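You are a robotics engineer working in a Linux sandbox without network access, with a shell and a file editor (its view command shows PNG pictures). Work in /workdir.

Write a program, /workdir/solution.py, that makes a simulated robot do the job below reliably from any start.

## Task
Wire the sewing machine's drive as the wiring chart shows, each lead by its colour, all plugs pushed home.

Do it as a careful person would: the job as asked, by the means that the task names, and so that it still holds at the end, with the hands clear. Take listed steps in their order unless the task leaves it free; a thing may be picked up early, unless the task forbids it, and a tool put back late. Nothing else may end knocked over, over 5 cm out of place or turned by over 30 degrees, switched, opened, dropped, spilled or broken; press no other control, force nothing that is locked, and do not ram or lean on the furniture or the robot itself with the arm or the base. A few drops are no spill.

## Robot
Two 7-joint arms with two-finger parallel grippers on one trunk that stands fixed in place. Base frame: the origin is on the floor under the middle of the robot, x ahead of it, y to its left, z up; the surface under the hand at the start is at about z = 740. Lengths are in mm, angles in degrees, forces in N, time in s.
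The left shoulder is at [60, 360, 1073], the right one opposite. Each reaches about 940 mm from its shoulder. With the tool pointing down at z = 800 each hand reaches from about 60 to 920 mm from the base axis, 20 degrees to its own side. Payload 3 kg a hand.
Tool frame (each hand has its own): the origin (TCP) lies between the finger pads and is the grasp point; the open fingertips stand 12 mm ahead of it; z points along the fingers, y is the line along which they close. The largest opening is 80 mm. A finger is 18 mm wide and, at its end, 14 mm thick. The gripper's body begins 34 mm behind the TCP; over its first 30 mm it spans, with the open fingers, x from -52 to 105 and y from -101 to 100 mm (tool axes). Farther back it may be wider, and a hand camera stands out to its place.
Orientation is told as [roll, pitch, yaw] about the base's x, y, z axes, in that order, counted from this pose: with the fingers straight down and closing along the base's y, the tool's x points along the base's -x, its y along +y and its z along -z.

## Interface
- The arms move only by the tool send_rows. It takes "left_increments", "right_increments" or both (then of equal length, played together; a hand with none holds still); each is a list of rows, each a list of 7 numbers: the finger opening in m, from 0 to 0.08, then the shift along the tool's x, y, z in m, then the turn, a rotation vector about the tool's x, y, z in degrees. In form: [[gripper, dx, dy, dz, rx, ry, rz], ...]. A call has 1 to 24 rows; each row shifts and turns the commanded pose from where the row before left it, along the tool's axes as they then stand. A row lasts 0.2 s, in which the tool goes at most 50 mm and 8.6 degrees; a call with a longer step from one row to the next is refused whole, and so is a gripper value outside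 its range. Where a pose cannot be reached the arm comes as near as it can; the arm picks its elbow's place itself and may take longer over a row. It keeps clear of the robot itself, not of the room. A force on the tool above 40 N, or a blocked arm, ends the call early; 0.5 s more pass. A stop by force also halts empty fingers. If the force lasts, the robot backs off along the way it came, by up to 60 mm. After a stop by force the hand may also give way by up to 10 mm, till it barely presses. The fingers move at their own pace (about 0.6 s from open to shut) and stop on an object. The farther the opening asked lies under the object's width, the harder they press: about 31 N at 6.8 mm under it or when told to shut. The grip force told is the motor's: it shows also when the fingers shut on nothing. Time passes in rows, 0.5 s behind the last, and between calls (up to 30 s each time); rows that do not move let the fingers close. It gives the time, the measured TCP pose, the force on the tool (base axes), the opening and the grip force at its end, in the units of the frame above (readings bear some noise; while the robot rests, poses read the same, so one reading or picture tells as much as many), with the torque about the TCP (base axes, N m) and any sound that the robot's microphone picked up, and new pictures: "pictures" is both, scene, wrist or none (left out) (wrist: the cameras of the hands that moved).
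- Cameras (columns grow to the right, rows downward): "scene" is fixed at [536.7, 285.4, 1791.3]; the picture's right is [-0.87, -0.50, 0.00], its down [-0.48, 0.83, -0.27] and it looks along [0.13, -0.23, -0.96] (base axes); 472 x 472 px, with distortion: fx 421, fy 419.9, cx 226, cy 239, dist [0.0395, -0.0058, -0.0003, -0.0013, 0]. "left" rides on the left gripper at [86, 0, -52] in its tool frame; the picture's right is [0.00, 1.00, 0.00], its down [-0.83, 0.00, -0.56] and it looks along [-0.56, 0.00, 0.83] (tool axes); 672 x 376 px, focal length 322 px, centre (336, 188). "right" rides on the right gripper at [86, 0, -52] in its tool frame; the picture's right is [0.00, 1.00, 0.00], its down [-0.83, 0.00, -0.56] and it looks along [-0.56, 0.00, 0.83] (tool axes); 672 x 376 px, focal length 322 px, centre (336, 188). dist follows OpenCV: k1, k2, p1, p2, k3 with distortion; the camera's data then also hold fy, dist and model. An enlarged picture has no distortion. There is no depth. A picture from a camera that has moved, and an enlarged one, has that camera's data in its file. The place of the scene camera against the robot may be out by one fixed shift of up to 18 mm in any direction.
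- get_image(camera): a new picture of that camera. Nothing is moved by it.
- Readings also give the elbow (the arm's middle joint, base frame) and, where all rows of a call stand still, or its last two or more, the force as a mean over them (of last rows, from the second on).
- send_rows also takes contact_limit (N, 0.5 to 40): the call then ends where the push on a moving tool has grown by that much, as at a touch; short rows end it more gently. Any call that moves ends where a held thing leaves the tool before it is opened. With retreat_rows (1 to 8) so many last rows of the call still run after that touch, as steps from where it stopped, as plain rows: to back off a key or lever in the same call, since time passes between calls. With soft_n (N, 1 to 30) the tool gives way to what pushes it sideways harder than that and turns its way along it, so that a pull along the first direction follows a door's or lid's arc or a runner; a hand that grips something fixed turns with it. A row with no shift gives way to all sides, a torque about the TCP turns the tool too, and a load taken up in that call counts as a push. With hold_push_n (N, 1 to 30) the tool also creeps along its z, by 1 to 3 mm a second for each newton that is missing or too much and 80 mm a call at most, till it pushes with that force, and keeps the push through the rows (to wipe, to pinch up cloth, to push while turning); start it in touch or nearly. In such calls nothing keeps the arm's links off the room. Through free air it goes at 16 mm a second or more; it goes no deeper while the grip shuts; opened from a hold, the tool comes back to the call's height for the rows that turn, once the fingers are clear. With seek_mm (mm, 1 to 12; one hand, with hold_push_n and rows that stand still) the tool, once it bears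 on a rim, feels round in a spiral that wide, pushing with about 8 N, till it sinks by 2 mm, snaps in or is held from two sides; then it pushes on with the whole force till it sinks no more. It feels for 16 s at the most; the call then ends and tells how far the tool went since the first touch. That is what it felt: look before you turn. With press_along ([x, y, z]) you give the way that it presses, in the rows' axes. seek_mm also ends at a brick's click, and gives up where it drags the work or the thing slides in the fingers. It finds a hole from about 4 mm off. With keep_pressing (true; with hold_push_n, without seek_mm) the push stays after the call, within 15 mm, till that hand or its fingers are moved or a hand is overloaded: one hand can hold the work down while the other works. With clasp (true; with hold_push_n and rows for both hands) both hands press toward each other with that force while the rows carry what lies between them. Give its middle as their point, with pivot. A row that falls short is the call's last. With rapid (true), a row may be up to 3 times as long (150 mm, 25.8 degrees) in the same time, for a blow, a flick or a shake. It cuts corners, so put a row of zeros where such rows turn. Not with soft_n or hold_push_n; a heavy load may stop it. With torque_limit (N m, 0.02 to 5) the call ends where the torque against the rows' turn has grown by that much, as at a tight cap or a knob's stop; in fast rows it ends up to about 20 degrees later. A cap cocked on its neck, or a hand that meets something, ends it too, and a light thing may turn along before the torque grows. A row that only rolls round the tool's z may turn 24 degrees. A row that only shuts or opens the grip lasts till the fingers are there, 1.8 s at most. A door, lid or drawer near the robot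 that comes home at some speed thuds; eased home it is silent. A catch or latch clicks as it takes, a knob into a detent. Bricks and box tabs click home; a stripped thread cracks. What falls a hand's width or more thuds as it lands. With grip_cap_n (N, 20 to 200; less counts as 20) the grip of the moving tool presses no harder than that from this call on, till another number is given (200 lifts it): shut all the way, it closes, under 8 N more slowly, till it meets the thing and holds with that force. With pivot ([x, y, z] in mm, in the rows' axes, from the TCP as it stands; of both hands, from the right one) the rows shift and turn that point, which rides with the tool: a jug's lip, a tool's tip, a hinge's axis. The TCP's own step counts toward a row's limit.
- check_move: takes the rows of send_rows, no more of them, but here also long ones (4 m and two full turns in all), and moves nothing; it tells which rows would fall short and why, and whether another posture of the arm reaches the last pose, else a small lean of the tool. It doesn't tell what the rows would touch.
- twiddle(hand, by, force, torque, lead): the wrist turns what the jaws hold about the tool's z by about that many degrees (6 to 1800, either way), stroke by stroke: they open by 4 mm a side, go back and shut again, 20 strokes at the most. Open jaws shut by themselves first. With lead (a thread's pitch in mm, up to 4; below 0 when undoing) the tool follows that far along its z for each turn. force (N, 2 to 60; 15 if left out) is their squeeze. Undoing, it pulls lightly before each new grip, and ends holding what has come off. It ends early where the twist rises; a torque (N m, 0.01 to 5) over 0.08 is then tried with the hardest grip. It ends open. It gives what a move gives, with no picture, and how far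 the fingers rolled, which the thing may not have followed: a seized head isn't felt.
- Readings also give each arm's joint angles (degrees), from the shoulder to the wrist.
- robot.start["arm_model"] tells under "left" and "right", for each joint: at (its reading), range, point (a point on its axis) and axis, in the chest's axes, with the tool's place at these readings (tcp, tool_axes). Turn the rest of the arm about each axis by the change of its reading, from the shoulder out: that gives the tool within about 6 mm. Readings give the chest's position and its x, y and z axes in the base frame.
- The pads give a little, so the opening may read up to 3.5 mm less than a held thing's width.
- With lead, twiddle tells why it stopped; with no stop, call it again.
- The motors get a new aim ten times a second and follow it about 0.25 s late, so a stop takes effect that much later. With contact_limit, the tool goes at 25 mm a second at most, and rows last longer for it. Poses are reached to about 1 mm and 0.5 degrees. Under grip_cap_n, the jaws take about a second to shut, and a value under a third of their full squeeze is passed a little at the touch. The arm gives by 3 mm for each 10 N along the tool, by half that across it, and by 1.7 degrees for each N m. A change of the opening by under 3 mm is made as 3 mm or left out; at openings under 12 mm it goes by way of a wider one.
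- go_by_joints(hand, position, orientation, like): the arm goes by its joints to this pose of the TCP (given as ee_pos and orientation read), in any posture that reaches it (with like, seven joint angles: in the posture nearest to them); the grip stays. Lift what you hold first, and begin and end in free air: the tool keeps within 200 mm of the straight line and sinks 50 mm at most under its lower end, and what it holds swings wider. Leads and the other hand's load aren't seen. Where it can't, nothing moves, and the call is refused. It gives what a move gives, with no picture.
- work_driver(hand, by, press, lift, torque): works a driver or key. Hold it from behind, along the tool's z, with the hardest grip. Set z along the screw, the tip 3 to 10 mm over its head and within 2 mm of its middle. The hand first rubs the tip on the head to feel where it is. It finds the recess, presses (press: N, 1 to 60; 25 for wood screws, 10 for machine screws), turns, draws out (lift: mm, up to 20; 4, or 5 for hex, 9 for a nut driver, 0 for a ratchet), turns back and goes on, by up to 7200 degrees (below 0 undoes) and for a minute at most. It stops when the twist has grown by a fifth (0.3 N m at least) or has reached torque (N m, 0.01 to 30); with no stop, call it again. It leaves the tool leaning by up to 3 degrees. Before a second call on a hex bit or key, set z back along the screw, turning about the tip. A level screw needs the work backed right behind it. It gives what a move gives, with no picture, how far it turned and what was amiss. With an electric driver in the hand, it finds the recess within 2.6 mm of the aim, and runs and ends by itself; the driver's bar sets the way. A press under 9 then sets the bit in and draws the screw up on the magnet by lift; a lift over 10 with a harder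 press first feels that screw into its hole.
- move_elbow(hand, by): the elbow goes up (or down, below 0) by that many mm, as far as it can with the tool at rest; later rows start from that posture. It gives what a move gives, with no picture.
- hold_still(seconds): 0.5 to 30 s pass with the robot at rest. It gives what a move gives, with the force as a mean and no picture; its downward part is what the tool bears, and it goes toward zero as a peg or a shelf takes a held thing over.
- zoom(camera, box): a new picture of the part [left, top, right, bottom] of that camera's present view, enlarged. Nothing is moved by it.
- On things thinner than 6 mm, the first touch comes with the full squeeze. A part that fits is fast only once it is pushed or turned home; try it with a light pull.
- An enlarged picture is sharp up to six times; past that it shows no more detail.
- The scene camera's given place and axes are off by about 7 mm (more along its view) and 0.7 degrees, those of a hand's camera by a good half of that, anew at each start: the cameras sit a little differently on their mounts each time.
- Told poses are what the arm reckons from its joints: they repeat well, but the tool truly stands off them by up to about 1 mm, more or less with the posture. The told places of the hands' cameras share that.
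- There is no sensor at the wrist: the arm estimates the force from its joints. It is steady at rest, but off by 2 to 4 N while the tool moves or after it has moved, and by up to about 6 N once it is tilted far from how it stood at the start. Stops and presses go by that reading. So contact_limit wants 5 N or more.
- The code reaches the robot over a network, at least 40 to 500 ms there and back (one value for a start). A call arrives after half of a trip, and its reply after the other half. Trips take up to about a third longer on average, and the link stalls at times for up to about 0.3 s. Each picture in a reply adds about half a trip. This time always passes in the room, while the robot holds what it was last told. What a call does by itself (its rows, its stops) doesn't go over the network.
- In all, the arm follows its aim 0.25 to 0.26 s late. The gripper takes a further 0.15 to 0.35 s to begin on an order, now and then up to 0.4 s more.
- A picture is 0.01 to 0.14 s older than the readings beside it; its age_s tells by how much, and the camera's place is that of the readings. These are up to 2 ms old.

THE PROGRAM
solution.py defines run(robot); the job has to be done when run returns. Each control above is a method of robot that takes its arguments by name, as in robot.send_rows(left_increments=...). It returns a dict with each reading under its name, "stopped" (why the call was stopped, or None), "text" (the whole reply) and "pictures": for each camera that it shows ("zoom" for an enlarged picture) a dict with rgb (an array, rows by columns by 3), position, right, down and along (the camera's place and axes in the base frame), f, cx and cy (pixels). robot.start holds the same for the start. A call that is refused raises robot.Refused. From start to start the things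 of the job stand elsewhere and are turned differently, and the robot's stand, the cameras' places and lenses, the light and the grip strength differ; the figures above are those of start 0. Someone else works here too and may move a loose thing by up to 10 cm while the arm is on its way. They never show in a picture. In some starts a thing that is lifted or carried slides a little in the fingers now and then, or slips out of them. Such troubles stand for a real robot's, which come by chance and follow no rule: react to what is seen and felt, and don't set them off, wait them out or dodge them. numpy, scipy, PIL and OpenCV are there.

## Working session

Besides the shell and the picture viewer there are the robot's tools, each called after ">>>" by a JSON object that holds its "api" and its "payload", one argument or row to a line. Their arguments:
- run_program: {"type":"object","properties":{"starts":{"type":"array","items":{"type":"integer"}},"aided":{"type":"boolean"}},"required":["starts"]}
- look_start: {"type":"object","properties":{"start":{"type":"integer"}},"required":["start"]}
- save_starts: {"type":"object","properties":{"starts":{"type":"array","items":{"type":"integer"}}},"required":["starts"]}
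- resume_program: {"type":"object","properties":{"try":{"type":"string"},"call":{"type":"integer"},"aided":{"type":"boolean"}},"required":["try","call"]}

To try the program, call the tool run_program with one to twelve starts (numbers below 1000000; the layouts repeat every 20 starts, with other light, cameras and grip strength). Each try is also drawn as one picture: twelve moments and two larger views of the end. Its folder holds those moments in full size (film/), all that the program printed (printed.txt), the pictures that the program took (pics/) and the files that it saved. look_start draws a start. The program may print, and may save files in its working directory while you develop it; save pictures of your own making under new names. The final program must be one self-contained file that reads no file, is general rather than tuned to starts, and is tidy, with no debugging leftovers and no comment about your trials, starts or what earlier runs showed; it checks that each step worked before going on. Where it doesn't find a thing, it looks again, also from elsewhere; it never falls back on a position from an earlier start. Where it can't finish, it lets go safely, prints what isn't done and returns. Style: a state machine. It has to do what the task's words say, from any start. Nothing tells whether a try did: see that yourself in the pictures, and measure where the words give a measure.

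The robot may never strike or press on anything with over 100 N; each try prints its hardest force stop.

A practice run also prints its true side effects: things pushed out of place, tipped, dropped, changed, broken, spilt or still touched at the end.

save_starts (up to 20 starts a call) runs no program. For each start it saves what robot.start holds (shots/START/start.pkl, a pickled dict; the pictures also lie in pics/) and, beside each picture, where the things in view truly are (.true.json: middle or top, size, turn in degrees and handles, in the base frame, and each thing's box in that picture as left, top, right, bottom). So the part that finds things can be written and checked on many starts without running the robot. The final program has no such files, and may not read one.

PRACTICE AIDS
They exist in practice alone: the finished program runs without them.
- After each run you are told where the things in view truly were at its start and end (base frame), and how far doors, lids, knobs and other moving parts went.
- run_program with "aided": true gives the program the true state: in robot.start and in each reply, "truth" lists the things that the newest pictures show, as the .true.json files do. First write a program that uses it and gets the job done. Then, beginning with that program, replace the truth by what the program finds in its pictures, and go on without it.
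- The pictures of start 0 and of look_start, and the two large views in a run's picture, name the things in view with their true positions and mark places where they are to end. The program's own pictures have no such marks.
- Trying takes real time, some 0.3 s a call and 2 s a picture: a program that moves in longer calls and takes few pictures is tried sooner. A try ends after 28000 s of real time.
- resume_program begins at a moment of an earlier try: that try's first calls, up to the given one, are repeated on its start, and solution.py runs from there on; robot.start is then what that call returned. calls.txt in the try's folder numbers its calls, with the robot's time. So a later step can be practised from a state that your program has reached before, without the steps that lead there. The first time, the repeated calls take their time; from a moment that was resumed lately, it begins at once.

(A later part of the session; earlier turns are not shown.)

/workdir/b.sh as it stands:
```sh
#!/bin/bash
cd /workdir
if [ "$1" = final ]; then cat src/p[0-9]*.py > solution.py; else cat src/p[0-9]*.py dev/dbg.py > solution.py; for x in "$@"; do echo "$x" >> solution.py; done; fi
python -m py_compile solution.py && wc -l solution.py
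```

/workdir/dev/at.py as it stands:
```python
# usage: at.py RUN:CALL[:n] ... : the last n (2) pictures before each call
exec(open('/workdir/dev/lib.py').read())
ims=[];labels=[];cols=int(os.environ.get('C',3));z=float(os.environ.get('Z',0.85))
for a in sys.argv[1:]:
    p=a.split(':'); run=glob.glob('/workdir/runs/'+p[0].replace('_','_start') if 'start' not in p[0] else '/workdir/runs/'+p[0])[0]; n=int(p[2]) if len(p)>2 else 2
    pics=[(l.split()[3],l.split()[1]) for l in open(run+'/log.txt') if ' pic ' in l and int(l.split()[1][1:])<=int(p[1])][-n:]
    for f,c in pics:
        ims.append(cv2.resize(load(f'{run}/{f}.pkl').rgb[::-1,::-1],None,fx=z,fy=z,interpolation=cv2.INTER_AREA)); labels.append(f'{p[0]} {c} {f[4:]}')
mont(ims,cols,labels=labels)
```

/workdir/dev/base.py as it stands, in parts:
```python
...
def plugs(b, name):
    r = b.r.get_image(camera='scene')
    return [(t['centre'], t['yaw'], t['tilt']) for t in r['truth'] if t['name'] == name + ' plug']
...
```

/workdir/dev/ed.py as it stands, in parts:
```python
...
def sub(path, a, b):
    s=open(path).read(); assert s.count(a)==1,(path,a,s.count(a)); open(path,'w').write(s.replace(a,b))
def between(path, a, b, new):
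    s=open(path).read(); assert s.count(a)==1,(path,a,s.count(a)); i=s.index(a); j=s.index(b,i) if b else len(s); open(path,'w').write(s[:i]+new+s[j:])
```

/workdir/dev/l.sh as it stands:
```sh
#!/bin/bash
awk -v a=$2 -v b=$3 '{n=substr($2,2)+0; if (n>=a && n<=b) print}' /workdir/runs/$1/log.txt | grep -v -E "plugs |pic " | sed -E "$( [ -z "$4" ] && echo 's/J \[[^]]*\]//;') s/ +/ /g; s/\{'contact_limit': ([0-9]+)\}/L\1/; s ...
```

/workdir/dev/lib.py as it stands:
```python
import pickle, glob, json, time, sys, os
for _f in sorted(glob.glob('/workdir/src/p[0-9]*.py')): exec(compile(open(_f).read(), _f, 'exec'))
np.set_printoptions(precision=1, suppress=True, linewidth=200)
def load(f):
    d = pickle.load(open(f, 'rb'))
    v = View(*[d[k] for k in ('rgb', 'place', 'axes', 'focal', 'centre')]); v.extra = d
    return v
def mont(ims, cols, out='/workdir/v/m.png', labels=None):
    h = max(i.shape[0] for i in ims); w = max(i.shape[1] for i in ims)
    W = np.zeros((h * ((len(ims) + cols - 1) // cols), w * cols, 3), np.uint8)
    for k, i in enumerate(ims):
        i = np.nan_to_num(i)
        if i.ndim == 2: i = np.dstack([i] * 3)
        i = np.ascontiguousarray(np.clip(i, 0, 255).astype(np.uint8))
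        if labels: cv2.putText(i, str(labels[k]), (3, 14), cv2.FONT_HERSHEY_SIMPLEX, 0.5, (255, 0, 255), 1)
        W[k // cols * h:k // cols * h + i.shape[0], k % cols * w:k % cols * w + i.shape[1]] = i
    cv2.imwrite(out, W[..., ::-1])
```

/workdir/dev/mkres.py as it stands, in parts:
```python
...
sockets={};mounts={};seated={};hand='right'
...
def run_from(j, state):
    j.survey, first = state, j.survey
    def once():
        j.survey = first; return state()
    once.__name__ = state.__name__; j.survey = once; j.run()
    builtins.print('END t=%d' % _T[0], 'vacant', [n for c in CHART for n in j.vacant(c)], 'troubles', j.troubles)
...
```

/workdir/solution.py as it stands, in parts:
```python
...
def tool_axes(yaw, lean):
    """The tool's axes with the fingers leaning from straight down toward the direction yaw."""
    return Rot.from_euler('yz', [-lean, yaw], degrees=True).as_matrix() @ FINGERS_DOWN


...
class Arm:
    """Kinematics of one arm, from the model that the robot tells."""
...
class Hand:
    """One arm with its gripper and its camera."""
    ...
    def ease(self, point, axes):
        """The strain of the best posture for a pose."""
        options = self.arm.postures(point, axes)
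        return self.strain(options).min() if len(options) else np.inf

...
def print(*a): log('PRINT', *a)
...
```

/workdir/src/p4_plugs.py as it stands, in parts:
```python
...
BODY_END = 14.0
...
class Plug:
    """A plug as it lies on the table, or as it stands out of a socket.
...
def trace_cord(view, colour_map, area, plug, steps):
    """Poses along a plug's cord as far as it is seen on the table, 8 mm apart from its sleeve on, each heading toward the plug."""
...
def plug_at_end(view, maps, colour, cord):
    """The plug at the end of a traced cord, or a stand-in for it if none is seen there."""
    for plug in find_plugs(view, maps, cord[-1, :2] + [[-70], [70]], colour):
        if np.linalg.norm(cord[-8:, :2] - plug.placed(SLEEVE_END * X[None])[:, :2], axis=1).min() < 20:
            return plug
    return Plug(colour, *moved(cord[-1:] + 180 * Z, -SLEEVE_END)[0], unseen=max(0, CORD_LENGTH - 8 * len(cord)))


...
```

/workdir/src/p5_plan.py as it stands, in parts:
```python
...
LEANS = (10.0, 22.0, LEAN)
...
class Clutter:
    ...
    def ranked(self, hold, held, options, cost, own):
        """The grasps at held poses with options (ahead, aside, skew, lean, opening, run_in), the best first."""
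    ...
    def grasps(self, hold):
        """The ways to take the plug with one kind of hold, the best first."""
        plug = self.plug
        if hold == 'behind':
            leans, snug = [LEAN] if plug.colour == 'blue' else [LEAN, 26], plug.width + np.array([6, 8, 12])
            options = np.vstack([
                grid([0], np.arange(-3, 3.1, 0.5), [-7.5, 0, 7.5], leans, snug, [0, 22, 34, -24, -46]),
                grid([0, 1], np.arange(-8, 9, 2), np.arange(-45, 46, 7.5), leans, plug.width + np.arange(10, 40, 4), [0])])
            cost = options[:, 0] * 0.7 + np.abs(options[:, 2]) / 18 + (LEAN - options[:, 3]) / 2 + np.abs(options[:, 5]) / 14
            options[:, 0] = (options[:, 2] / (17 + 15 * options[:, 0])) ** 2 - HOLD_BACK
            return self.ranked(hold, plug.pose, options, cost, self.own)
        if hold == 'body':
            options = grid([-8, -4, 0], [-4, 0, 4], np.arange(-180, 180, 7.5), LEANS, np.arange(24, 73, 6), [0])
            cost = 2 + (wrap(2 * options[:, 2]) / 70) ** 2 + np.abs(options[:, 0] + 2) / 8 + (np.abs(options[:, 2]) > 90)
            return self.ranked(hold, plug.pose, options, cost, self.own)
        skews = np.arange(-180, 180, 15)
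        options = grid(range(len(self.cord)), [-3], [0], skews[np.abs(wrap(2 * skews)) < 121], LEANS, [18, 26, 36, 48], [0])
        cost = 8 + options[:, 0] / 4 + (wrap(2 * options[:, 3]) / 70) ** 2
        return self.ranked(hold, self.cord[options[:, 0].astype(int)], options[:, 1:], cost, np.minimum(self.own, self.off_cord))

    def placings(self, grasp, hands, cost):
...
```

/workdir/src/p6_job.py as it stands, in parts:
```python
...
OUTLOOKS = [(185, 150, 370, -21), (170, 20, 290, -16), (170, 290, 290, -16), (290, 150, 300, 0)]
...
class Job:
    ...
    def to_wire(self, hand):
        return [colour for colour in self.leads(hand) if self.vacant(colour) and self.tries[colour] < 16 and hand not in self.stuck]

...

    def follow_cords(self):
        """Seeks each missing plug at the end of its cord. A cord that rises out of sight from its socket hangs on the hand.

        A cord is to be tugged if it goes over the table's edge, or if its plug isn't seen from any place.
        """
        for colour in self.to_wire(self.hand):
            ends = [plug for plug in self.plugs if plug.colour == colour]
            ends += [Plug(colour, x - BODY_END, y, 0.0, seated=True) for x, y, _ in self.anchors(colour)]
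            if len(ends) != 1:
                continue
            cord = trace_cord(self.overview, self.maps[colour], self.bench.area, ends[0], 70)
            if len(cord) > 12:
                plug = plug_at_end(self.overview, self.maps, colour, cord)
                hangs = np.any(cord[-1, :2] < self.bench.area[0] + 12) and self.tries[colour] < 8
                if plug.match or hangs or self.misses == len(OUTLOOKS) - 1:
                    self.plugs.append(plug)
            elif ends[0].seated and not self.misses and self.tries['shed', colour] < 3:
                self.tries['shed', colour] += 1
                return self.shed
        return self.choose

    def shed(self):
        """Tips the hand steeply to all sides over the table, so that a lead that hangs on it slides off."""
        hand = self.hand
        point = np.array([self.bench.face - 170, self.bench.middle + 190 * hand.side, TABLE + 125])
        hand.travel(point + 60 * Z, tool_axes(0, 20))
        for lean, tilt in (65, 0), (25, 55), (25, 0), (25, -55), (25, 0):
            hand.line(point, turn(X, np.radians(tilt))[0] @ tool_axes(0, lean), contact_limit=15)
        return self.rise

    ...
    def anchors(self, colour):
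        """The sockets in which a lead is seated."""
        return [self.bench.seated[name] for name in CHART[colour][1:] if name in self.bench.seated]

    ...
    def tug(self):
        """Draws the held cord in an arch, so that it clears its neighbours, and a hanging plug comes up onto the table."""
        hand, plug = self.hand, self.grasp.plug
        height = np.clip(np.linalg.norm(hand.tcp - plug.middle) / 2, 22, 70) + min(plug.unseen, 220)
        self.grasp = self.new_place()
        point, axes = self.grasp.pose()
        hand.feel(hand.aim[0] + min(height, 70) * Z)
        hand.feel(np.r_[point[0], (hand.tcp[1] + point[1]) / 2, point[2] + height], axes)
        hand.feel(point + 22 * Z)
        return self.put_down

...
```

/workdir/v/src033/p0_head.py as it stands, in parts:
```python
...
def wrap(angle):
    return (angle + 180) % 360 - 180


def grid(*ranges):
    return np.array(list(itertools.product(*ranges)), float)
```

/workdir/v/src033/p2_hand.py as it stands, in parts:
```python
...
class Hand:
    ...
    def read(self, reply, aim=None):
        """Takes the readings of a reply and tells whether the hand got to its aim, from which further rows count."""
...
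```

View /workdir/v/m.png

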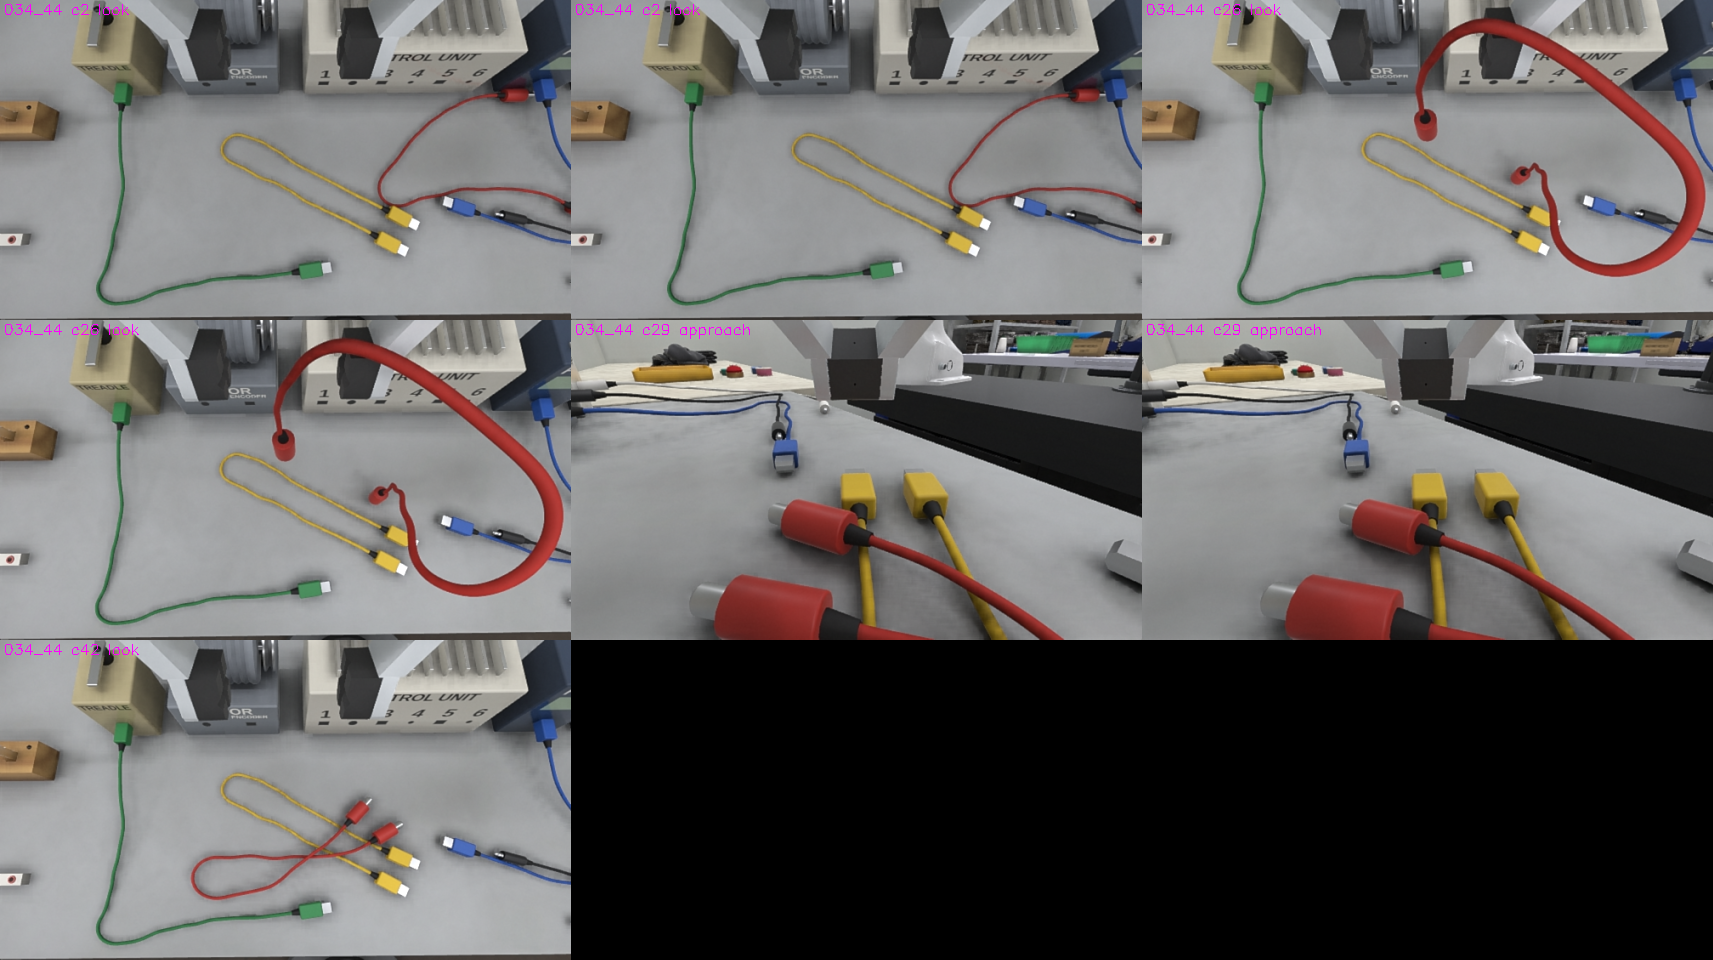

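```bash
cd /workdir && grep -c "CORD" runs/030*/log.txt runs/033*/log.txt | tr '\n' ' '; python - <<'E'
exec(open('/workdir/dev/ed.py').read())
sub(P,"cost = 8 + options[:, 0] / 4 + (wrap(2 * options[:, 3]) / 70) ** 2","cost = 7 + options[:, 0] / 4 + (wrap(2 * options[:, 3]) / 70) ** 2 + options[:, 4] / 10")
sub(J,"np.clip(np.linalg.norm(hand.tcp - plug.middle) / 2, 22, 70)","np.clip(np.linalg.norm(hand.tcp - plug.middle) / 3, 22, 40)")
between(J,"    def follow_cords(self):","    def shed(self):",'''    def follow_cords(self):
        """Seeks each missing plug at the end of its cord. A lead that has gone from the table hangs on the hand.

        A cord is to be tugged if it goes over the table's edge, or if its plug isn't seen from any place.
        """
        for colour in self.to_wire(self.hand):
            ends = [plug for plug in self.plugs if plug.colour == colour]
            ends += [Plug(colour, x - BODY_END, y, 0.0, seated=True) for x, y, _ in self.anchors(colour)]
            cord = trace_cord(self.overview, self.maps[colour], self.bench.area, ends[0], 70) if len(ends) == 1 else []
            if len(cord) > 12:
                plug = plug_at_end(self.overview, self.maps, colour, cord)
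                hangs = np.any(cord[-1, :2] < self.bench.area[0] + 12) and self.tries[colour] < 8
                if plug.match or hangs or self.misses == len(OUTLOOKS) - 1:
                    self.plugs.append(plug)
            elif self.tries[colour] and all(plug.seated for plug in ends) and not self.misses and self.tries['shed', colour] < 3:
                self.tries['shed', colour] += 1
                return self.shed
        return self.choose

''')
E
sed -n 120,145p src/p6_job.py; cat dev/ed.py
```

```text
runs/030_start20/log.txt:0 runs/030_start21/log.txt:0 runs/030_start22/log.txt:0 runs/030_start23/log.txt:0 runs/030_start24/log.txt:0 runs/030_start25/log.txt:0 runs/030_start26/log.txt:0 runs/030_start27/log.txt:0 runs/030_start28/log.txt:0 runs/030_start29/log.txt:0 runs/030_start32/log.txt:0 runs/030_start33/log.txt:0 runs/033_start30/log.txt:22 runs/033_start31/log.txt:0 runs/033_start34/log.txt:0 runs/033_start35/log.txt:0 runs/033_start36/log.txt:0 runs/033_start37/log.txt:2 runs/033_start38/log.txt:15 runs/033_start39/log.txt:0 runs/033_start40/log.txt:0 runs/033_start44/log.txt:2 runs/033_start45/log.txt:0 runs/033_start52/log.txt:0 
    def follow_cords(self):
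        """Seeks each missing plug at the end of its cord. A lead that has gone from the table hangs on the hand.

        A cord is to be tugged if it goes over the table's edge, or if its plug isn't seen from any place.
        """
        for colour in self.to_wire(self.hand):
            ends = [plug for plug in self.plugs if plug.colour == colour]
            ends += [Plug(colour, x - BODY_END, y, 0.0, seated=True) for x, y, _ in self.anchors(colour)]
            cord = trace_cord(self.overview, self.maps[colour], self.bench.area, ends[0], 70) if len(ends) == 1 else []
            if len(cord) > 12:
                plug = plug_at_end(self.overview, self.maps, colour, cord)
                hangs = np.any(cord[-1, :2] < self.bench.area[0] + 12) and self.tries[colour] < 8
                if plug.match or hangs or self.misses == len(OUTLOOKS) - 1:
                    self.plugs.append(plug)
            elif self.tries[colour] and all(plug.seated for plug in ends) and not self.misses and self.tries['shed', colour] < 3:
                self.tries['shed', colour] += 1
                return self.shed
        return self.choose

    def shed(self):
        """Tips the hand steeply to all sides over the table, so that a lead that hangs on it slides off."""
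        hand = self.hand
        point = np.array([self.bench.face - 170, self.bench.middle + 190 * hand.side, TABLE + 125])
        hand.travel(point + 60 * Z, tool_axes(0, 20))
        for lean, tilt in (65, 0), (25, 55), (25, 0), (25, -55), (25, 0):
H,P,J,D,S4,S3,S0=['/workdir/'+p for p in ('src/p2_hand.py','src/p5_plan.py','src/p6_job.py','dev/dbg.py','src/p4_plugs.py','src/p3_sockets.py','src/p0_head.py')]
def sub(path, a, b):
    s=open(path).read(); assert s.count(a)==1,(path,a,s.count(a)); open(path,'w').write(s.replace(a,b))
def between(path, a, b, new):
    s=open(path).read(); assert s.count(a)==1,(path,a,s.count(a)); i=s.index(a); j=s.index(b,i) if b else len(s); open(path,'w').write(s[:i]+new+s[j:])
```

```bash
cd /workdir && cat > dev/g.py <<'E'
def go(j):
    look = j.look; n = [0]
    def look2():
        n[0] += 1; r = look()
        return r if n[0] < 4 else None
    look2.__name__ = 'look'; j.look = look2
    j.sockets.setdefault(j.other, j.sockets[j.hand]); j.tries['red'] = j.tries['green'] = 1
    run_from(j, j.look)
E
python dev/mkres.py 033_start44 271 dev/g.py
```

```text
1570 solution.py
```

>>> {"api": "resume_program", "payload": {
  "try": "033_start44",
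  "call": 271,
  "aided": true
}}

```text
start 44: the program ran to its end; ended at 618 s after 93 calls; force stops 0; side effects: none; picture: runs/037_start44/film.png
truly, at the start (base frame, mm): red lead middle [614.0, 191.0, 743.0]; red plug middle [606.0, 45.0, 749.0], turned -21.0 degrees; red plug middle [572.0, 58.0, 749.0], turned -21.0 degrees; yellow lead middle [521.0, 187.0, 743.0]; yellow plug middle [468.0, 53.0, 747.0], turned -29.0 degrees; yellow plug middle [436.0, 70.0, 747.0], turned -29.0 degrees; green lead middle [421.0, 297.0, 743.0]; green plug middle [442.0, 154.0, 747.0], turned 1.0 degrees; green plug middle [406.0, 153.0, 747.0], turned 1.0 degrees; blue lead middle [514.0, -188.0, 744.0]; blue plug middle [581.0, -60.0, 747.0], turned -20.0 degrees; blue plug middle [548.0, -48.0, 747.0], turned -20.0 degrees; black lead middle [482.0, -206.0, 745.0]; black plug middle [491.0, -62.0, 746.0], turned -3.0 degrees; black plug middle [464.0, -68.0, 746.0], turned -3.0 degrees; white lead middle [425.0, -243.0, 743.0]
truly, at the end (base frame, mm): red lead middle [476.0, 212.0, 754.0]; red plug middle [632.0, 305.0, 774.0], turned 90.0 degrees; red plug middle [524.0, 31.0, 749.0], turned 6.0 degrees; yellow lead middle [501.0, 230.0, 743.0]; yellow plug middle [475.0, 108.0, 747.0], turned -36.0 degrees; yellow plug middle [424.0, 91.0, 747.0], turned -27.0 degrees; green lead middle [446.0, 375.0, 749.0]; green plug middle [632.0, 415.0, 774.0], turned 90.0 degrees; green plug middle [433.0, 186.0, 747.0], turned 11.0 degrees; blue lead middle [472.0, -182.0, 748.0]; blue plug middle [632.0, -147.0, 773.0], turned -90.0 degrees; blue plug middle [480.0, -27.0, 747.0], turned -20.0 degrees; black lead middle [462.0,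 -258.0, 749.0]; black plug middle [631.0, -248.0, 773.0], turned -89.0 degrees; black plug middle [466.0, -94.0, 747.0], turned -14.0 degrees; white lead middle [419.0, -332.0, 748.0]
END t=617 vacant ['1', 'encoder', '2', '3', '4', '5', '6'] troubles 0
```

```bash
cd /workdir && python dev/mkres.py 033_start30 386 dev/g.py
```

```text
1570 solution.py
```

>>> {"api": "resume_program", "payload": {
  "try": "033_start30",
  "call": 386,
  "aided": true
}}

```text
start 30: the program ran to its end; ended at 732 s after 47 calls; force stops 0; side effects: drive yellow lead a on the floor; drive yellow lead b on the floor; picture: runs/038_start30/film.png
truly, at the start (base frame, mm): red lead middle [573.0, 264.0, 743.0]; red plug middle [594.0, 121.0, 749.0], turned 1.0 degrees; red plug middle [558.0, 120.0, 749.0], turned 1.0 degrees; yellow lead middle [468.0, 343.0, 743.0]; yellow plug middle [504.0, 203.0, 747.0], turned 7.0 degrees; yellow plug middle [468.0, 198.0, 747.0], turned 7.0 degrees; green lead middle [367.0, 245.0, 742.0]; green plug middle [420.0, 111.0, 747.0], turned 14.0 degrees; green plug middle [385.0, 102.0, 747.0], turned 14.0 degrees; blue lead middle [582.0, -154.0, 743.0]; blue plug middle [608.0, -13.0, 747.0], turned -2.0 degrees; blue plug middle [572.0, -9.0, 747.0], turned -3.0 degrees; black lead middle [525.0, -191.0, 744.0]; black plug middle [488.0, -52.0, 746.0], turned 23.0 degrees; black plug middle [457.0, -68.0, 746.0], turned 27.0 degrees; white lead middle [465.0, 2.0, 743.0]
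truly, at the end (base frame, mm): red lead middle [482.0, 255.0, 747.0]; red plug middle [632.0, 355.0, 774.0], turned 90.0 degrees; red plug middle [531.0, 54.0, 749.0], turned 18.0 degrees; yellow lead middle [290.0, 229.0, 4.0]; green lead middle [415.0, 438.0, 704.0]; green plug middle [632.0, 465.0, 774.0], turned 90.0 degrees; green plug middle [335.0, 418.0, 503.0], turned 5.0 degrees; blue lead middle [476.0, -156.0, 750.0]; blue plug middle [632.0, -97.0, 774.0], turned -90.0 degrees; blue plug middle [418.0, -5.0, 747.0], turned 9.0 degrees; black lead middle [525.0, -260.0, 748.0]; black plug middle [631.0, -198.0, 774.0], turned -90.0 degrees; black plug middle [481.0, -116.0, 747.0], turned 11.0 degrees; white lead middle [490.0, -130.0, 750.0]; white plug middle [631.0, -285.0, 774.0], turned -90.0 degrees; white plug middle [469.0, 83.0, 747.0], turned 30.0 degrees
END t=731 vacant ['1', 'encoder', '2', '3', '4', '5', '6'] troubles 3
```

```bash
cd /workdir && dev/l.sh 038_start30 0 50 | cut -c1-200; grep -E "grasp|NOTE" runs/037_start44/log.txt | cut -c1-150; C=3 Z=0.85 python dev/at.py 037_44:100:6 038_30:50:3
```

```text
c0 STATE look left
c1 go_b l [520.7 249.5 1030.6] [0.0 20.7 0.1] F [-1.6 0.5 0.4] w 40.5 0.0 
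c2 STATE choose left
c2 grasp green(338.0 418.8 230 m0.00) CORD (352 436 50) sk-180 ln10 op26 c8.4 None cpu 0.7
c2 STATE approach left
c3 go_b l [436.1 343.1 947.1] [18.6 1.7 36.6] F [0.1 0.6 0.7] w 40.5 0.1 
c4 REFUSED go_by_joints it found no way there; nothing moved
c5 go_b l [374.0 389.8 945.1] [13.8 -5.4 44.7] F [-1.0 -0.3 1.4] w 40.5 0.1 
c6 REFUSED go_by_joints it found no way there; nothing moved
c7 go_b l [368.8 401.1 924.4] [46.6 -19.1 41.6] F [1.2 1.8 1.4] w 40.5 0.1 
c8 go_b l [363.4 413.0 904.2] [62.4 1.7 37.7] F [0.1 1.7 1.6] w 40.5 0.1 
c9 go_b l [357.2 424.9 883.8] [42.8 13.4 36.8] F [-0.9 1.3 1.9] w 40.5 0.1 
c10 REFUSED go_by_joints it found no way there; nothing moved
c11 REFUSED go_by_joints it found no way there; nothing moved
c11 PRINT approach: the left hand has no free way to [352. 436. 864.]
c11 STATE recover left
c11 STATE rise left
c13 l L10 [357.1 424.5 903.7] [0.1 -0.2 24.7] F [-0.5 -0.1 -2.0] w 40.5 0.1 
c15 l L10 [357.1 424.5 980.1] [0.2 -0.1 24.8] F [-0.8 -1.3 -0.5] w 40.5 0.0 
c15 STATE look left
c16 go_b l [520.5 249.7 1030.4] [0.2 21.1 0.3] F [-1.6 0.0 0.6] w 40.5 0.1 
c17 STATE choose left
c17 grasp green(337.9 418.8 230 m0.00) CORD (368 451 205) sk-15 ln10 op18 c9.1 None cpu 0.6
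c17 STATE approach left
c18 go_b l [367.9 450.7 863.9] [-0.1 -10.1 -155.2] F [-0.1 -0.9 0.5] w 40.5 0.3 
c19 l [368.2 450.6 813.9] [-0.2 -10.1 -155.1] F [-1.3 -0.9 0.5] w 0.0 16.7 
c19 STATE straddle left
c21 l L10 [368.0 451.0 773.2] [-0.1 -10.1 -155.1] F [-1.1 -0.6 0.7] w 0.0 17.1 
c22 l [368.0 450.6 773.4] [-0.1 -10.1 -155.1] F [-1.1 -0.7 0.5] w 17.9 0.2 
c22 STATE take left
c23 l L8 [368.4 450.8 757.2] [-0.1 -10.0 -155.1] F [-1.5 -1.3 3.5] T [0.11 -0.34 -0.09] w 17.9 0.0 row 7 : touch
c24 l [368.5 450.8 757.5] [-0.1 -10.1 -155.1] F [-1.6 -1.4 2.2] w 17.9 0.1 
c25 l [368.8 450.8 757.5] [0.0 -10.0 -155.1] F [-0.8 -1.2 2.1] w 0.0 18.7 
c25 PRINT take: the fingers missed the green plug
c25 STATE recover left
c26 l [368.7 450.8 757.6] [0.0 -10.0 -155.1] F [-1.7 -0.9 1.5] w 9.9 0.0 
c26 STATE rise left
c28 l L10 [365.3 450.7 792.9] [0.0 -10.0 -155.1] F [-2.2 0.1 0.6] w 9.9 0.0 
c30 l L10 [364.9 450.3 812.2] [0.1 0.1 -155.2] F [-0.4 -0.4 -0.5] w 40.0 0.1 
c32 l L10 [364.8 451.1 979.8] [0.1 0.1 -155.1] F [-1.7 0.6 -0.1] w 40.0 0.1 
c32 STATE look left
c33 go_b l [520.3 249.4 1030.3] [0.2 20.8 -0.1] F [-1.9 0.2 0.8] w 40.0 0.2 
c34 STATE choose left
c34 grasp green(336.9 423.0 210 m0.00) CORD (356 435 30) sk-180 ln10 op26 c8.4 None cpu 0.6
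c34 STATE approach left
c35 go_b l [438.5 341.4 947.3] [19.3 20.6 22.4] F [-1.5 0.6 0.7] w 40.0 0.0 
c36 REFUSED go_by_joints it found no way there; nothing moved
c37 go_b l [397.1 388.4 905.8] [14.7 13.2 24.8] F [-1.1 0.2 1.3] w 40.0 0.0 
c38 REFUSED go_by_joints it found no way there; nothing moved
c39 go_b l [356.2 411.2 924.7] [9.0 4.2 26.3] F [-0.2 0.1 0.8] w 40.0 0.0 
c40 REFUSED go_by_joints it found no way there; nothing moved
c41 REFUSED go_by_joints it found no way there; nothing moved
c41 PRINT approach: the left hand has no free way to [356. 435. 864.]
c41 STATE recover left
c41 STATE rise left
c43 l L10 [355.9 411.3 945.0] [0.1 -0.1 25.8] F [-1.0 0.8 0.2] w 40.0 0.1 
c45 l L10 [355.8 411.2 979.8] [0.2 -0.1 25.8] F [-0.9 0.0 -0.2] w 40.0 0.1 
c45 STATE look left
c46 go_b l [520.6 249.1 1030.6] [0.0 21.1 0.0] F [-2.1 0.4 1.2] w 40.0 0.1 
 461.6 c2   grasp red(635.1 -126.2 -90 m0.48) CORD (588 5 -20) sk30 ln10 op36 c13.1 None cpu 1.8
 477.9 c10   NOTE took w 2.9 dz 0.6 tug
 488.6 c16   NOTE spot CORD (487 125 -20) sk30 ln10 op36 c2.6 w 2.9
 504.9 c26   grasp red(606.2 44.6 -51 m0.89) BEHIND (601 47 -21) sk30 ln30 op40 c2.3 power cpu 0.7
 520.6 c35   NOTE took w 17.0 dz 0.3 carry
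 548.4 c50   NOTE face hold 10.8 enter
 552.3 c51   NOTE enter n1 [ 7.   0.3 -0.3] 
 559.5 c59   NOTE push_home n8 [13.1  0.3  0.2] snap
 574.2 c67   grasp yellow(436.3 75.0 -125 m0.50) BEHIND (442 82 -125) sk0 ln30 op25 RUN34 c12.9 encoder cpu 0.9
 593.0 c77   NOTE took w 2.6 dz 2.0 tug
 599.6 c83   NOTE spot BEHIND (499 143 -125) sk0 ln30 op25 c0.1 w 2.6
```

View /workdir/v/m.png

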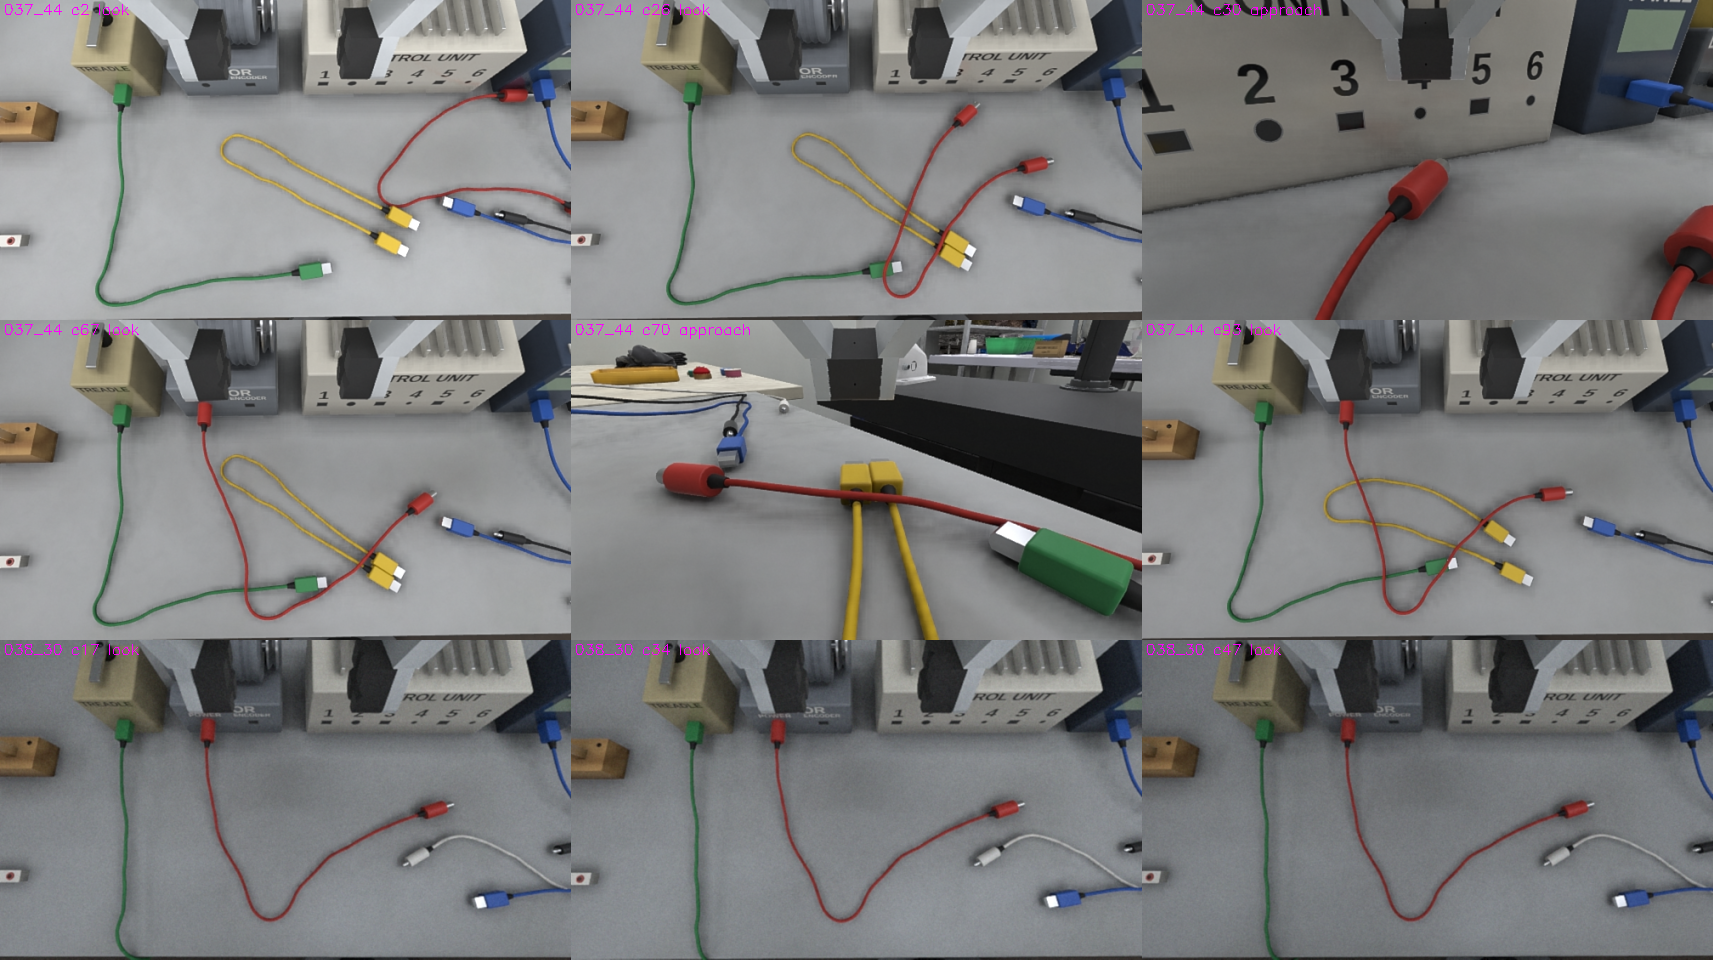

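```bash
cd /workdir && ./b.sh && cat > dev/t_ease.py <<'E'
import pickle,sys
exec(open('/workdir/solution.py').read().split('import pickle, time')[0])
m=pickle.load(open('/workdir/runs/033_start30/model.pk','rb'))
h=Hand.__new__(Hand); h.arm=Arm(m,'left'); h.side=1
for p in (352,436),(450,450),(350,200),(350,0):
  for lean in 10,30:
    print(p,lean,[ '%d:%.1f/%.1f'%(yaw,h.ease(np.r_[p,755],tool_axes(yaw,lean)),h.ease(np.r_[p,865],tool_axes(yaw,lean))) for yaw in range(-180,180,30)])
E
python dev/t_ease.py
```

```text
1570 solution.py
(352, 436) 10 ['-180:0.3/0.6', '-150:0.3/0.6', '-120:0.3/0.8', '-90:0.6/1.0', '-60:0.7/1.4', '-30:1.0/1.6', '0:1.0/1.3', '30:1.0/1.3', '60:1.0/1.6', '90:0.7/1.7', '120:0.6/1.1', '150:0.5/0.8']
(352, 436) 30 ['-180:0.0/0.1', '-150:0.0/0.0', '-120:0.0/0.1', '-90:0.1/0.4', '-60:0.7/1.3', '-30:1.1/1.2', '0:1.6/1.6', '30:2.1/1.6', '60:1.1/1.2', '90:0.8/2.4', '120:0.5/0.6', '150:0.3/0.3']
(450, 450) 10 ['-180:0.0/0.1', '-150:0.0/0.0', '-120:0.0/0.0', '-90:0.0/0.0', '-60:0.0/0.1', '-30:0.0/0.1', '0:0.1/0.2', '30:0.1/0.2', '60:0.0/0.1', '90:0.0/0.1', '120:0.2/0.2', '150:0.4/0.4']
(450, 450) 30 ['-180:0.0/0.0', '-150:0.0/0.0', '-120:0.0/0.0', '-90:0.0/0.0', '-60:0.0/0.1', '-30:0.4/0.5', '0:1.2/1.0', '30:1.4/1.0', '60:0.2/0.4', '90:0.1/0.1', '120:0.3/0.2', '150:0.3/0.3']
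(350, 200) 10 ['-180:0.1/0.2', '-150:0.1/0.3', '-120:0.2/0.7', '-90:0.4/0.9', '-60:0.7/1.1', '-30:0.8/1.2', '0:0.7/1.1', '30:0.5/0.9', '60:0.3/0.7', '90:0.4/0.5', '120:0.3/0.4', '150:0.1/0.2']
(350, 200) 30 ['-180:0.0/0.0', '-150:0.0/0.0', '-120:0.1/0.3', '-90:0.6/1.1', '-60:1.2/1.2', '-30:1.5/1.4', '0:1.3/1.2', '30:0.9/1.3', '60:0.7/0.5', '90:0.4/0.5', '120:0.2/0.2', '150:0.0/0.0']
(350, 0) 10 ['-180:0.0/0.0', '-150:0.0/0.0', '-120:0.0/0.0', '-90:0.0/0.0', '-60:0.0/0.0', '-30:0.0/0.0', '0:0.0/0.0', '30:0.0/0.0', '60:0.4/0.2', '90:0.3/0.3', '120:0.0/0.0', '150:0.0/0.0']
(350, 0) 30 ['-180:0.0/0.0', '-150:0.0/0.0', '-120:0.0/0.0', '-90:0.1/0.1', '-60:1.2/0.2', '-30:1.3/0.1', '0:0.9/0.0', '30:0.8/0.0', '60:0.6/0.5', '90:0.3/0.3', '120:0.0/0.0', '150:0.0/0.0']
```

```bash
cd /workdir && python - <<'E'
exec(open('/workdir/dev/ed.py').read())
between(P,"        skews = np.arange(-180, 180, 15)","        return self.ranked(hold, self.cord","""        skews = np.arange(-180, 180, 15)
        options = grid(range(len(self.cord)), [-3], [0], skews[np.abs(wrap(2 * skews)) < 121], LEANS, [18, 26, 36, 48], [0])
        along, _, _, skew, lean, opening, _ = options.T
        cost = 7 + along / 4 + (wrap(2 * skew) / 70) ** 2 + 3 * (np.abs(skew) > 90) + lean / 10 + np.abs(opening - 36) / 12
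""")
sub(P,"self.cord[options[:, 0].astype(int)]","self.cord[along.astype(int)]")
E
python dev/mkres.py 033_start30 386 dev/g.py
```

```text
1571 solution.py
```

>>> {"api": "resume_program", "payload": {
  "try": "033_start30",
  "call": 386,
  "aided": true
}}

```text
start 30: the program ran to its end; ended at 806 s after 65 calls; force stops 0; side effects: drive yellow lead a on the floor; drive yellow lead b on the floor; picture: runs/039_start30/film.png
truly, at the start (base frame, mm): red lead middle [573.0, 264.0, 743.0]; red plug middle [594.0, 121.0, 749.0], turned 1.0 degrees; red plug middle [558.0, 120.0, 749.0], turned 1.0 degrees; yellow lead middle [468.0, 343.0, 743.0]; yellow plug middle [504.0, 203.0, 747.0], turned 7.0 degrees; yellow plug middle [468.0, 198.0, 747.0], turned 7.0 degrees; green lead middle [367.0, 245.0, 742.0]; green plug middle [420.0, 111.0, 747.0], turned 14.0 degrees; green plug middle [385.0, 102.0, 747.0], turned 14.0 degrees; blue lead middle [582.0, -154.0, 743.0]; blue plug middle [608.0, -13.0, 747.0], turned -2.0 degrees; blue plug middle [572.0, -9.0, 747.0], turned -3.0 degrees; black lead middle [525.0, -191.0, 744.0]; black plug middle [488.0, -52.0, 746.0], turned 23.0 degrees; black plug middle [457.0, -68.0, 746.0], turned 27.0 degrees; white lead middle [465.0, 2.0, 743.0]
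truly, at the end (base frame, mm): red lead middle [482.0, 255.0, 747.0]; red plug middle [632.0, 355.0, 774.0], turned 90.0 degrees; red plug middle [531.0, 54.0, 749.0], turned 18.0 degrees; yellow lead middle [290.0, 229.0, 4.0]; green lead middle [418.0, 393.0, 714.0]; green plug middle [632.0, 465.0, 774.0], turned 92.0 degrees; green plug middle [328.0, 363.0, 519.0], turned 5.0 degrees; blue lead middle [476.0, -156.0, 750.0]; blue plug middle [632.0, -97.0, 774.0], turned -90.0 degrees; blue plug middle [418.0, -5.0, 747.0], turned 9.0 degrees; black lead middle [525.0, -260.0, 748.0]; black plug middle [631.0, -198.0, 774.0], turned -90.0 degrees; black plug middle [481.0, -116.0, 747.0], turned 11.0 degrees; white lead middle [490.0, -130.0, 750.0]; white plug middle [631.0, -285.0, 774.0], turned -90.0 degrees; white plug middle [469.0, 83.0, 747.0], turned 30.0 degrees
END t=806 vacant ['1', 'encoder', '2', '3', '4', '5', '6'] troubles 3
```

```bash
cd /workdir && dev/l.sh 039_start30 0 60 | cut -c1-200 | head -70;  C=3 Z=0.85 python dev/at.py 039_30:100:6
```

```text
c0 STATE look left
c1 go_b l [520.7 249.5 1030.6] [0.0 20.7 0.1] F [-1.6 0.5 0.4] w 40.5 0.0 
c2 STATE choose left
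c2 grasp green(338.0 418.8 230 m0.00) CORD (356 441 230) sk0 ln10 op36 c8.6 None cpu 0.8
c2 STATE approach left
c3 go_b l [355.6 440.6 863.7] [0.1 -10.1 -130.1] F [-2.1 -1.0 -0.2] w 40.5 0.1 
c4 l [355.9 440.9 814.2] [0.1 -10.1 -130.0] F [-1.9 -0.8 1.1] w 0.0 16.3 
c4 STATE straddle left
c6 l L10 [355.8 440.7 772.8] [0.1 -10.1 -130.0] F [-2.3 -1.7 0.7] w 0.0 16.6 
c7 l [355.8 440.8 772.6] [0.1 -10.1 -130.0] F [-2.1 -1.7 0.5] w 36.0 0.0 
c7 STATE take left
c8 l L8 [356.0 440.6 753.7] [0.1 -10.1 -130.0] F [-2.5 -0.9 -0.1] w 36.0 0.1 
c9 l [355.8 440.8 754.0] [0.0 -10.2 -130.1] F [-3.4 0.2 0.8] w 3.5 16.2 
c9 NOTE took w 3.5 dz 0.1 tug
c9 STATE tug left
c11 l L10 [359.5 441.3 823.3] [0.0 -10.1 -130.1] F [5.4 1.3 -1.6] T [-0.12 -0.09 -0.22] w 3.5 16.1 row 4 : touch
c12 l L7 [358.9 441.4 824.0] [0.1 -10.0 -130.2] F [5.3 0.1 -1.8] T [-0.04 -0.22 -0.14] w 3.5 15.8 row 2 : touch
c12 PRINT tug: the left hand is held up at [359. 441. 824.]
c12 STATE recover left
c13 l L8 [358.8 441.3 824.0] [0.1 -10.0 -130.2] F [5.6 0.2 -1.8] w 3.5 16.1 
c14 l L8 [356.3 440.7 757.0] [0.1 -10.1 -130.1] F [-0.7 -0.6 0.0] w 3.4 15.9 
c15 l [356.3 440.7 756.8] [0.1 -10.1 -130.1] F [-0.9 -0.5 0.1] w 12.5 0.1 
c15 STATE rise left
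c17 l L10 [352.4 440.8 792.7] [0.0 -10.1 -130.0] F [-2.2 -1.3 0.4] w 12.5 0.0 
c18 l L7 [356.4 441.6 793.1] [0.0 -10.1 -130.1] F [-2.0 -1.3 -0.3] w 12.5 0.0 
c20 l L10 [357.2 441.7 813.4] [-0.1 0.2 -129.9] F [-1.3 -0.5 0.0] w 40.3 0.1 
c22 l L10 [356.9 441.3 979.7] [-0.1 0.1 -130.0] F [-0.3 -0.3 -0.2] w 40.3 0.0 
c22 STATE look left
c23 go_b l [521.0 249.8 1031.0] [-0.1 20.8 -0.1] F [-2.4 0.3 1.7] w 40.3 0.1 
c24 STATE choose left
c24 grasp green(331.8 448.8 195 m0.00) CORD (366 458 180) sk-15 ln10 op36 c9.0 None cpu 0.8
c24 STATE approach left
c25 go_b l [366.7 458.1 864.0] [0.1 -10.0 -179.9] F [-1.1 -1.3 1.0] w 40.3 0.0 
c26 l [366.2 458.1 813.9] [0.1 -10.1 -179.9] F [-0.9 0.3 0.6] w 0.0 17.2 
c26 STATE straddle left
c28 l L10 [366.3 458.3 773.6] [0.2 -10.0 -179.8] F [-1.6 0.8 0.1] w 0.0 16.9 
c29 l [366.4 457.9 773.1] [0.1 -10.0 -179.8] F [-1.8 0.6 0.1] w 36.0 0.0 
c29 STATE take left
c30 l L8 [366.7 457.8 753.9] [0.1 -10.0 -179.8] F [-1.5 0.4 1.0] w 36.0 0.1 
c31 l [366.7 457.7 753.9] [0.1 -10.0 -179.8] F [-1.4 0.3 0.9] w 3.4 16.0 
c31 NOTE took w 3.4 dz 0.0 tug
c31 STATE tug left
c33 l L10 [367.8 458.6 823.5] [0.1 -10.0 -179.8] F [4.7 0.5 -1.3] w 3.4 16.2 
c35 l L10 [491.0 364.6 956.7] [0.1 -10.2 -179.8] F [1.9 3.8 -4.9] T [-0.08 -0.09 -0.06] w 3.4 16.5 row 11 : touch
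c36 l L7 [495.6 362.0 960.3] [0.0 -10.5 -179.7] F [2.8 4.5 -6.9] T [-0.02 -0.17 -0.17] w 3.4 15.7 row 6 : touch
c36 PRINT tug: the left hand is held up at [496. 362. 960.]
c36 STATE recover left
c37 l L8 [494.2 361.5 960.6] [-0.1 -10.3 180.0] F [3.8 5.5 -8.7] w 3.4 15.7 
c38 l L8 [494.5 359.9 761.1] [-0.1 -10.0 179.8] F [-1.5 0.1 1.0] w 3.4 16.3 
c39 l [494.4 359.9 761.1] [-0.1 -10.0 179.8] F [-1.4 0.2 0.8] w 12.5 0.0 
c39 STATE rise left
c41 l L10 [491.2 360.0 797.3] [-0.1 -10.0 179.8] F [-1.7 0.6 -0.2] w 12.5 0.0 
c42 l L7 [492.5 361.3 793.2] [0.0 -10.5 -179.7] F [-1.1 0.3 0.3] w 12.5 0.0 
c44 l L10 [492.8 361.2 812.8] [0.0 0.1 179.8] F [-0.5 0.4 -1.3] w 40.3 0.2 
c46 l L10 [492.3 361.5 979.9] [0.0 0.0 179.8] F [-1.1 -0.8 -0.4] w 40.3 0.0 
c46 STATE look left
c47 go_b l [520.9 249.5 1031.3] [0.0 20.9 0.1] F [-2.0 -0.4 1.3] w 40.3 0.0 
c48 STATE choose left
c48 grasp green(339.0 353.9 225 m0.00) CORD (377 390 205) sk-15 ln10 op36 c9.5 None cpu 0.6
c48 STATE approach left
c49 go_b l [376.7 389.5 864.2] [0.0 -10.0 -155.3] F [-1.5 -1.4 -0.6] w 40.3 0.1 
c50 l [376.0 389.3 814.1] [0.0 -10.0 -155.2] F [-1.2 -0.8 1.5] w 0.0 16.7 
c50 STATE straddle left
c52 l L10 [376.8 390.0 773.3] [0.0 -10.0 -155.2] F [-1.4 -1.4 1.5] w 0.0 17.1 
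c53 l [375.8 390.0 773.2] [0.0 -10.0 -155.2] F [-1.5 -1.1 1.3] w 36.0 0.0 
c53 STATE take left
c54 l L8 [377.5 389.9 757.2] [0.2 -10.0 -155.2] F [-1.0 -0.1 2.0] T [0.07 -0.33 -0.04] w 36.0 0.0 row 7 : touch
c55 l [376.7 389.9 757.4] [0.1 -10.0 -155.2] F [-0.3 0.1 2.1] w 36.0 0.1 
c56 l [376.4 389.5 757.8] [0.3 -9.8 -155.3] F [-0.7 0.2 1.2] w 0.0 18.8 
c56 PRINT take: the fingers missed the green plug
```

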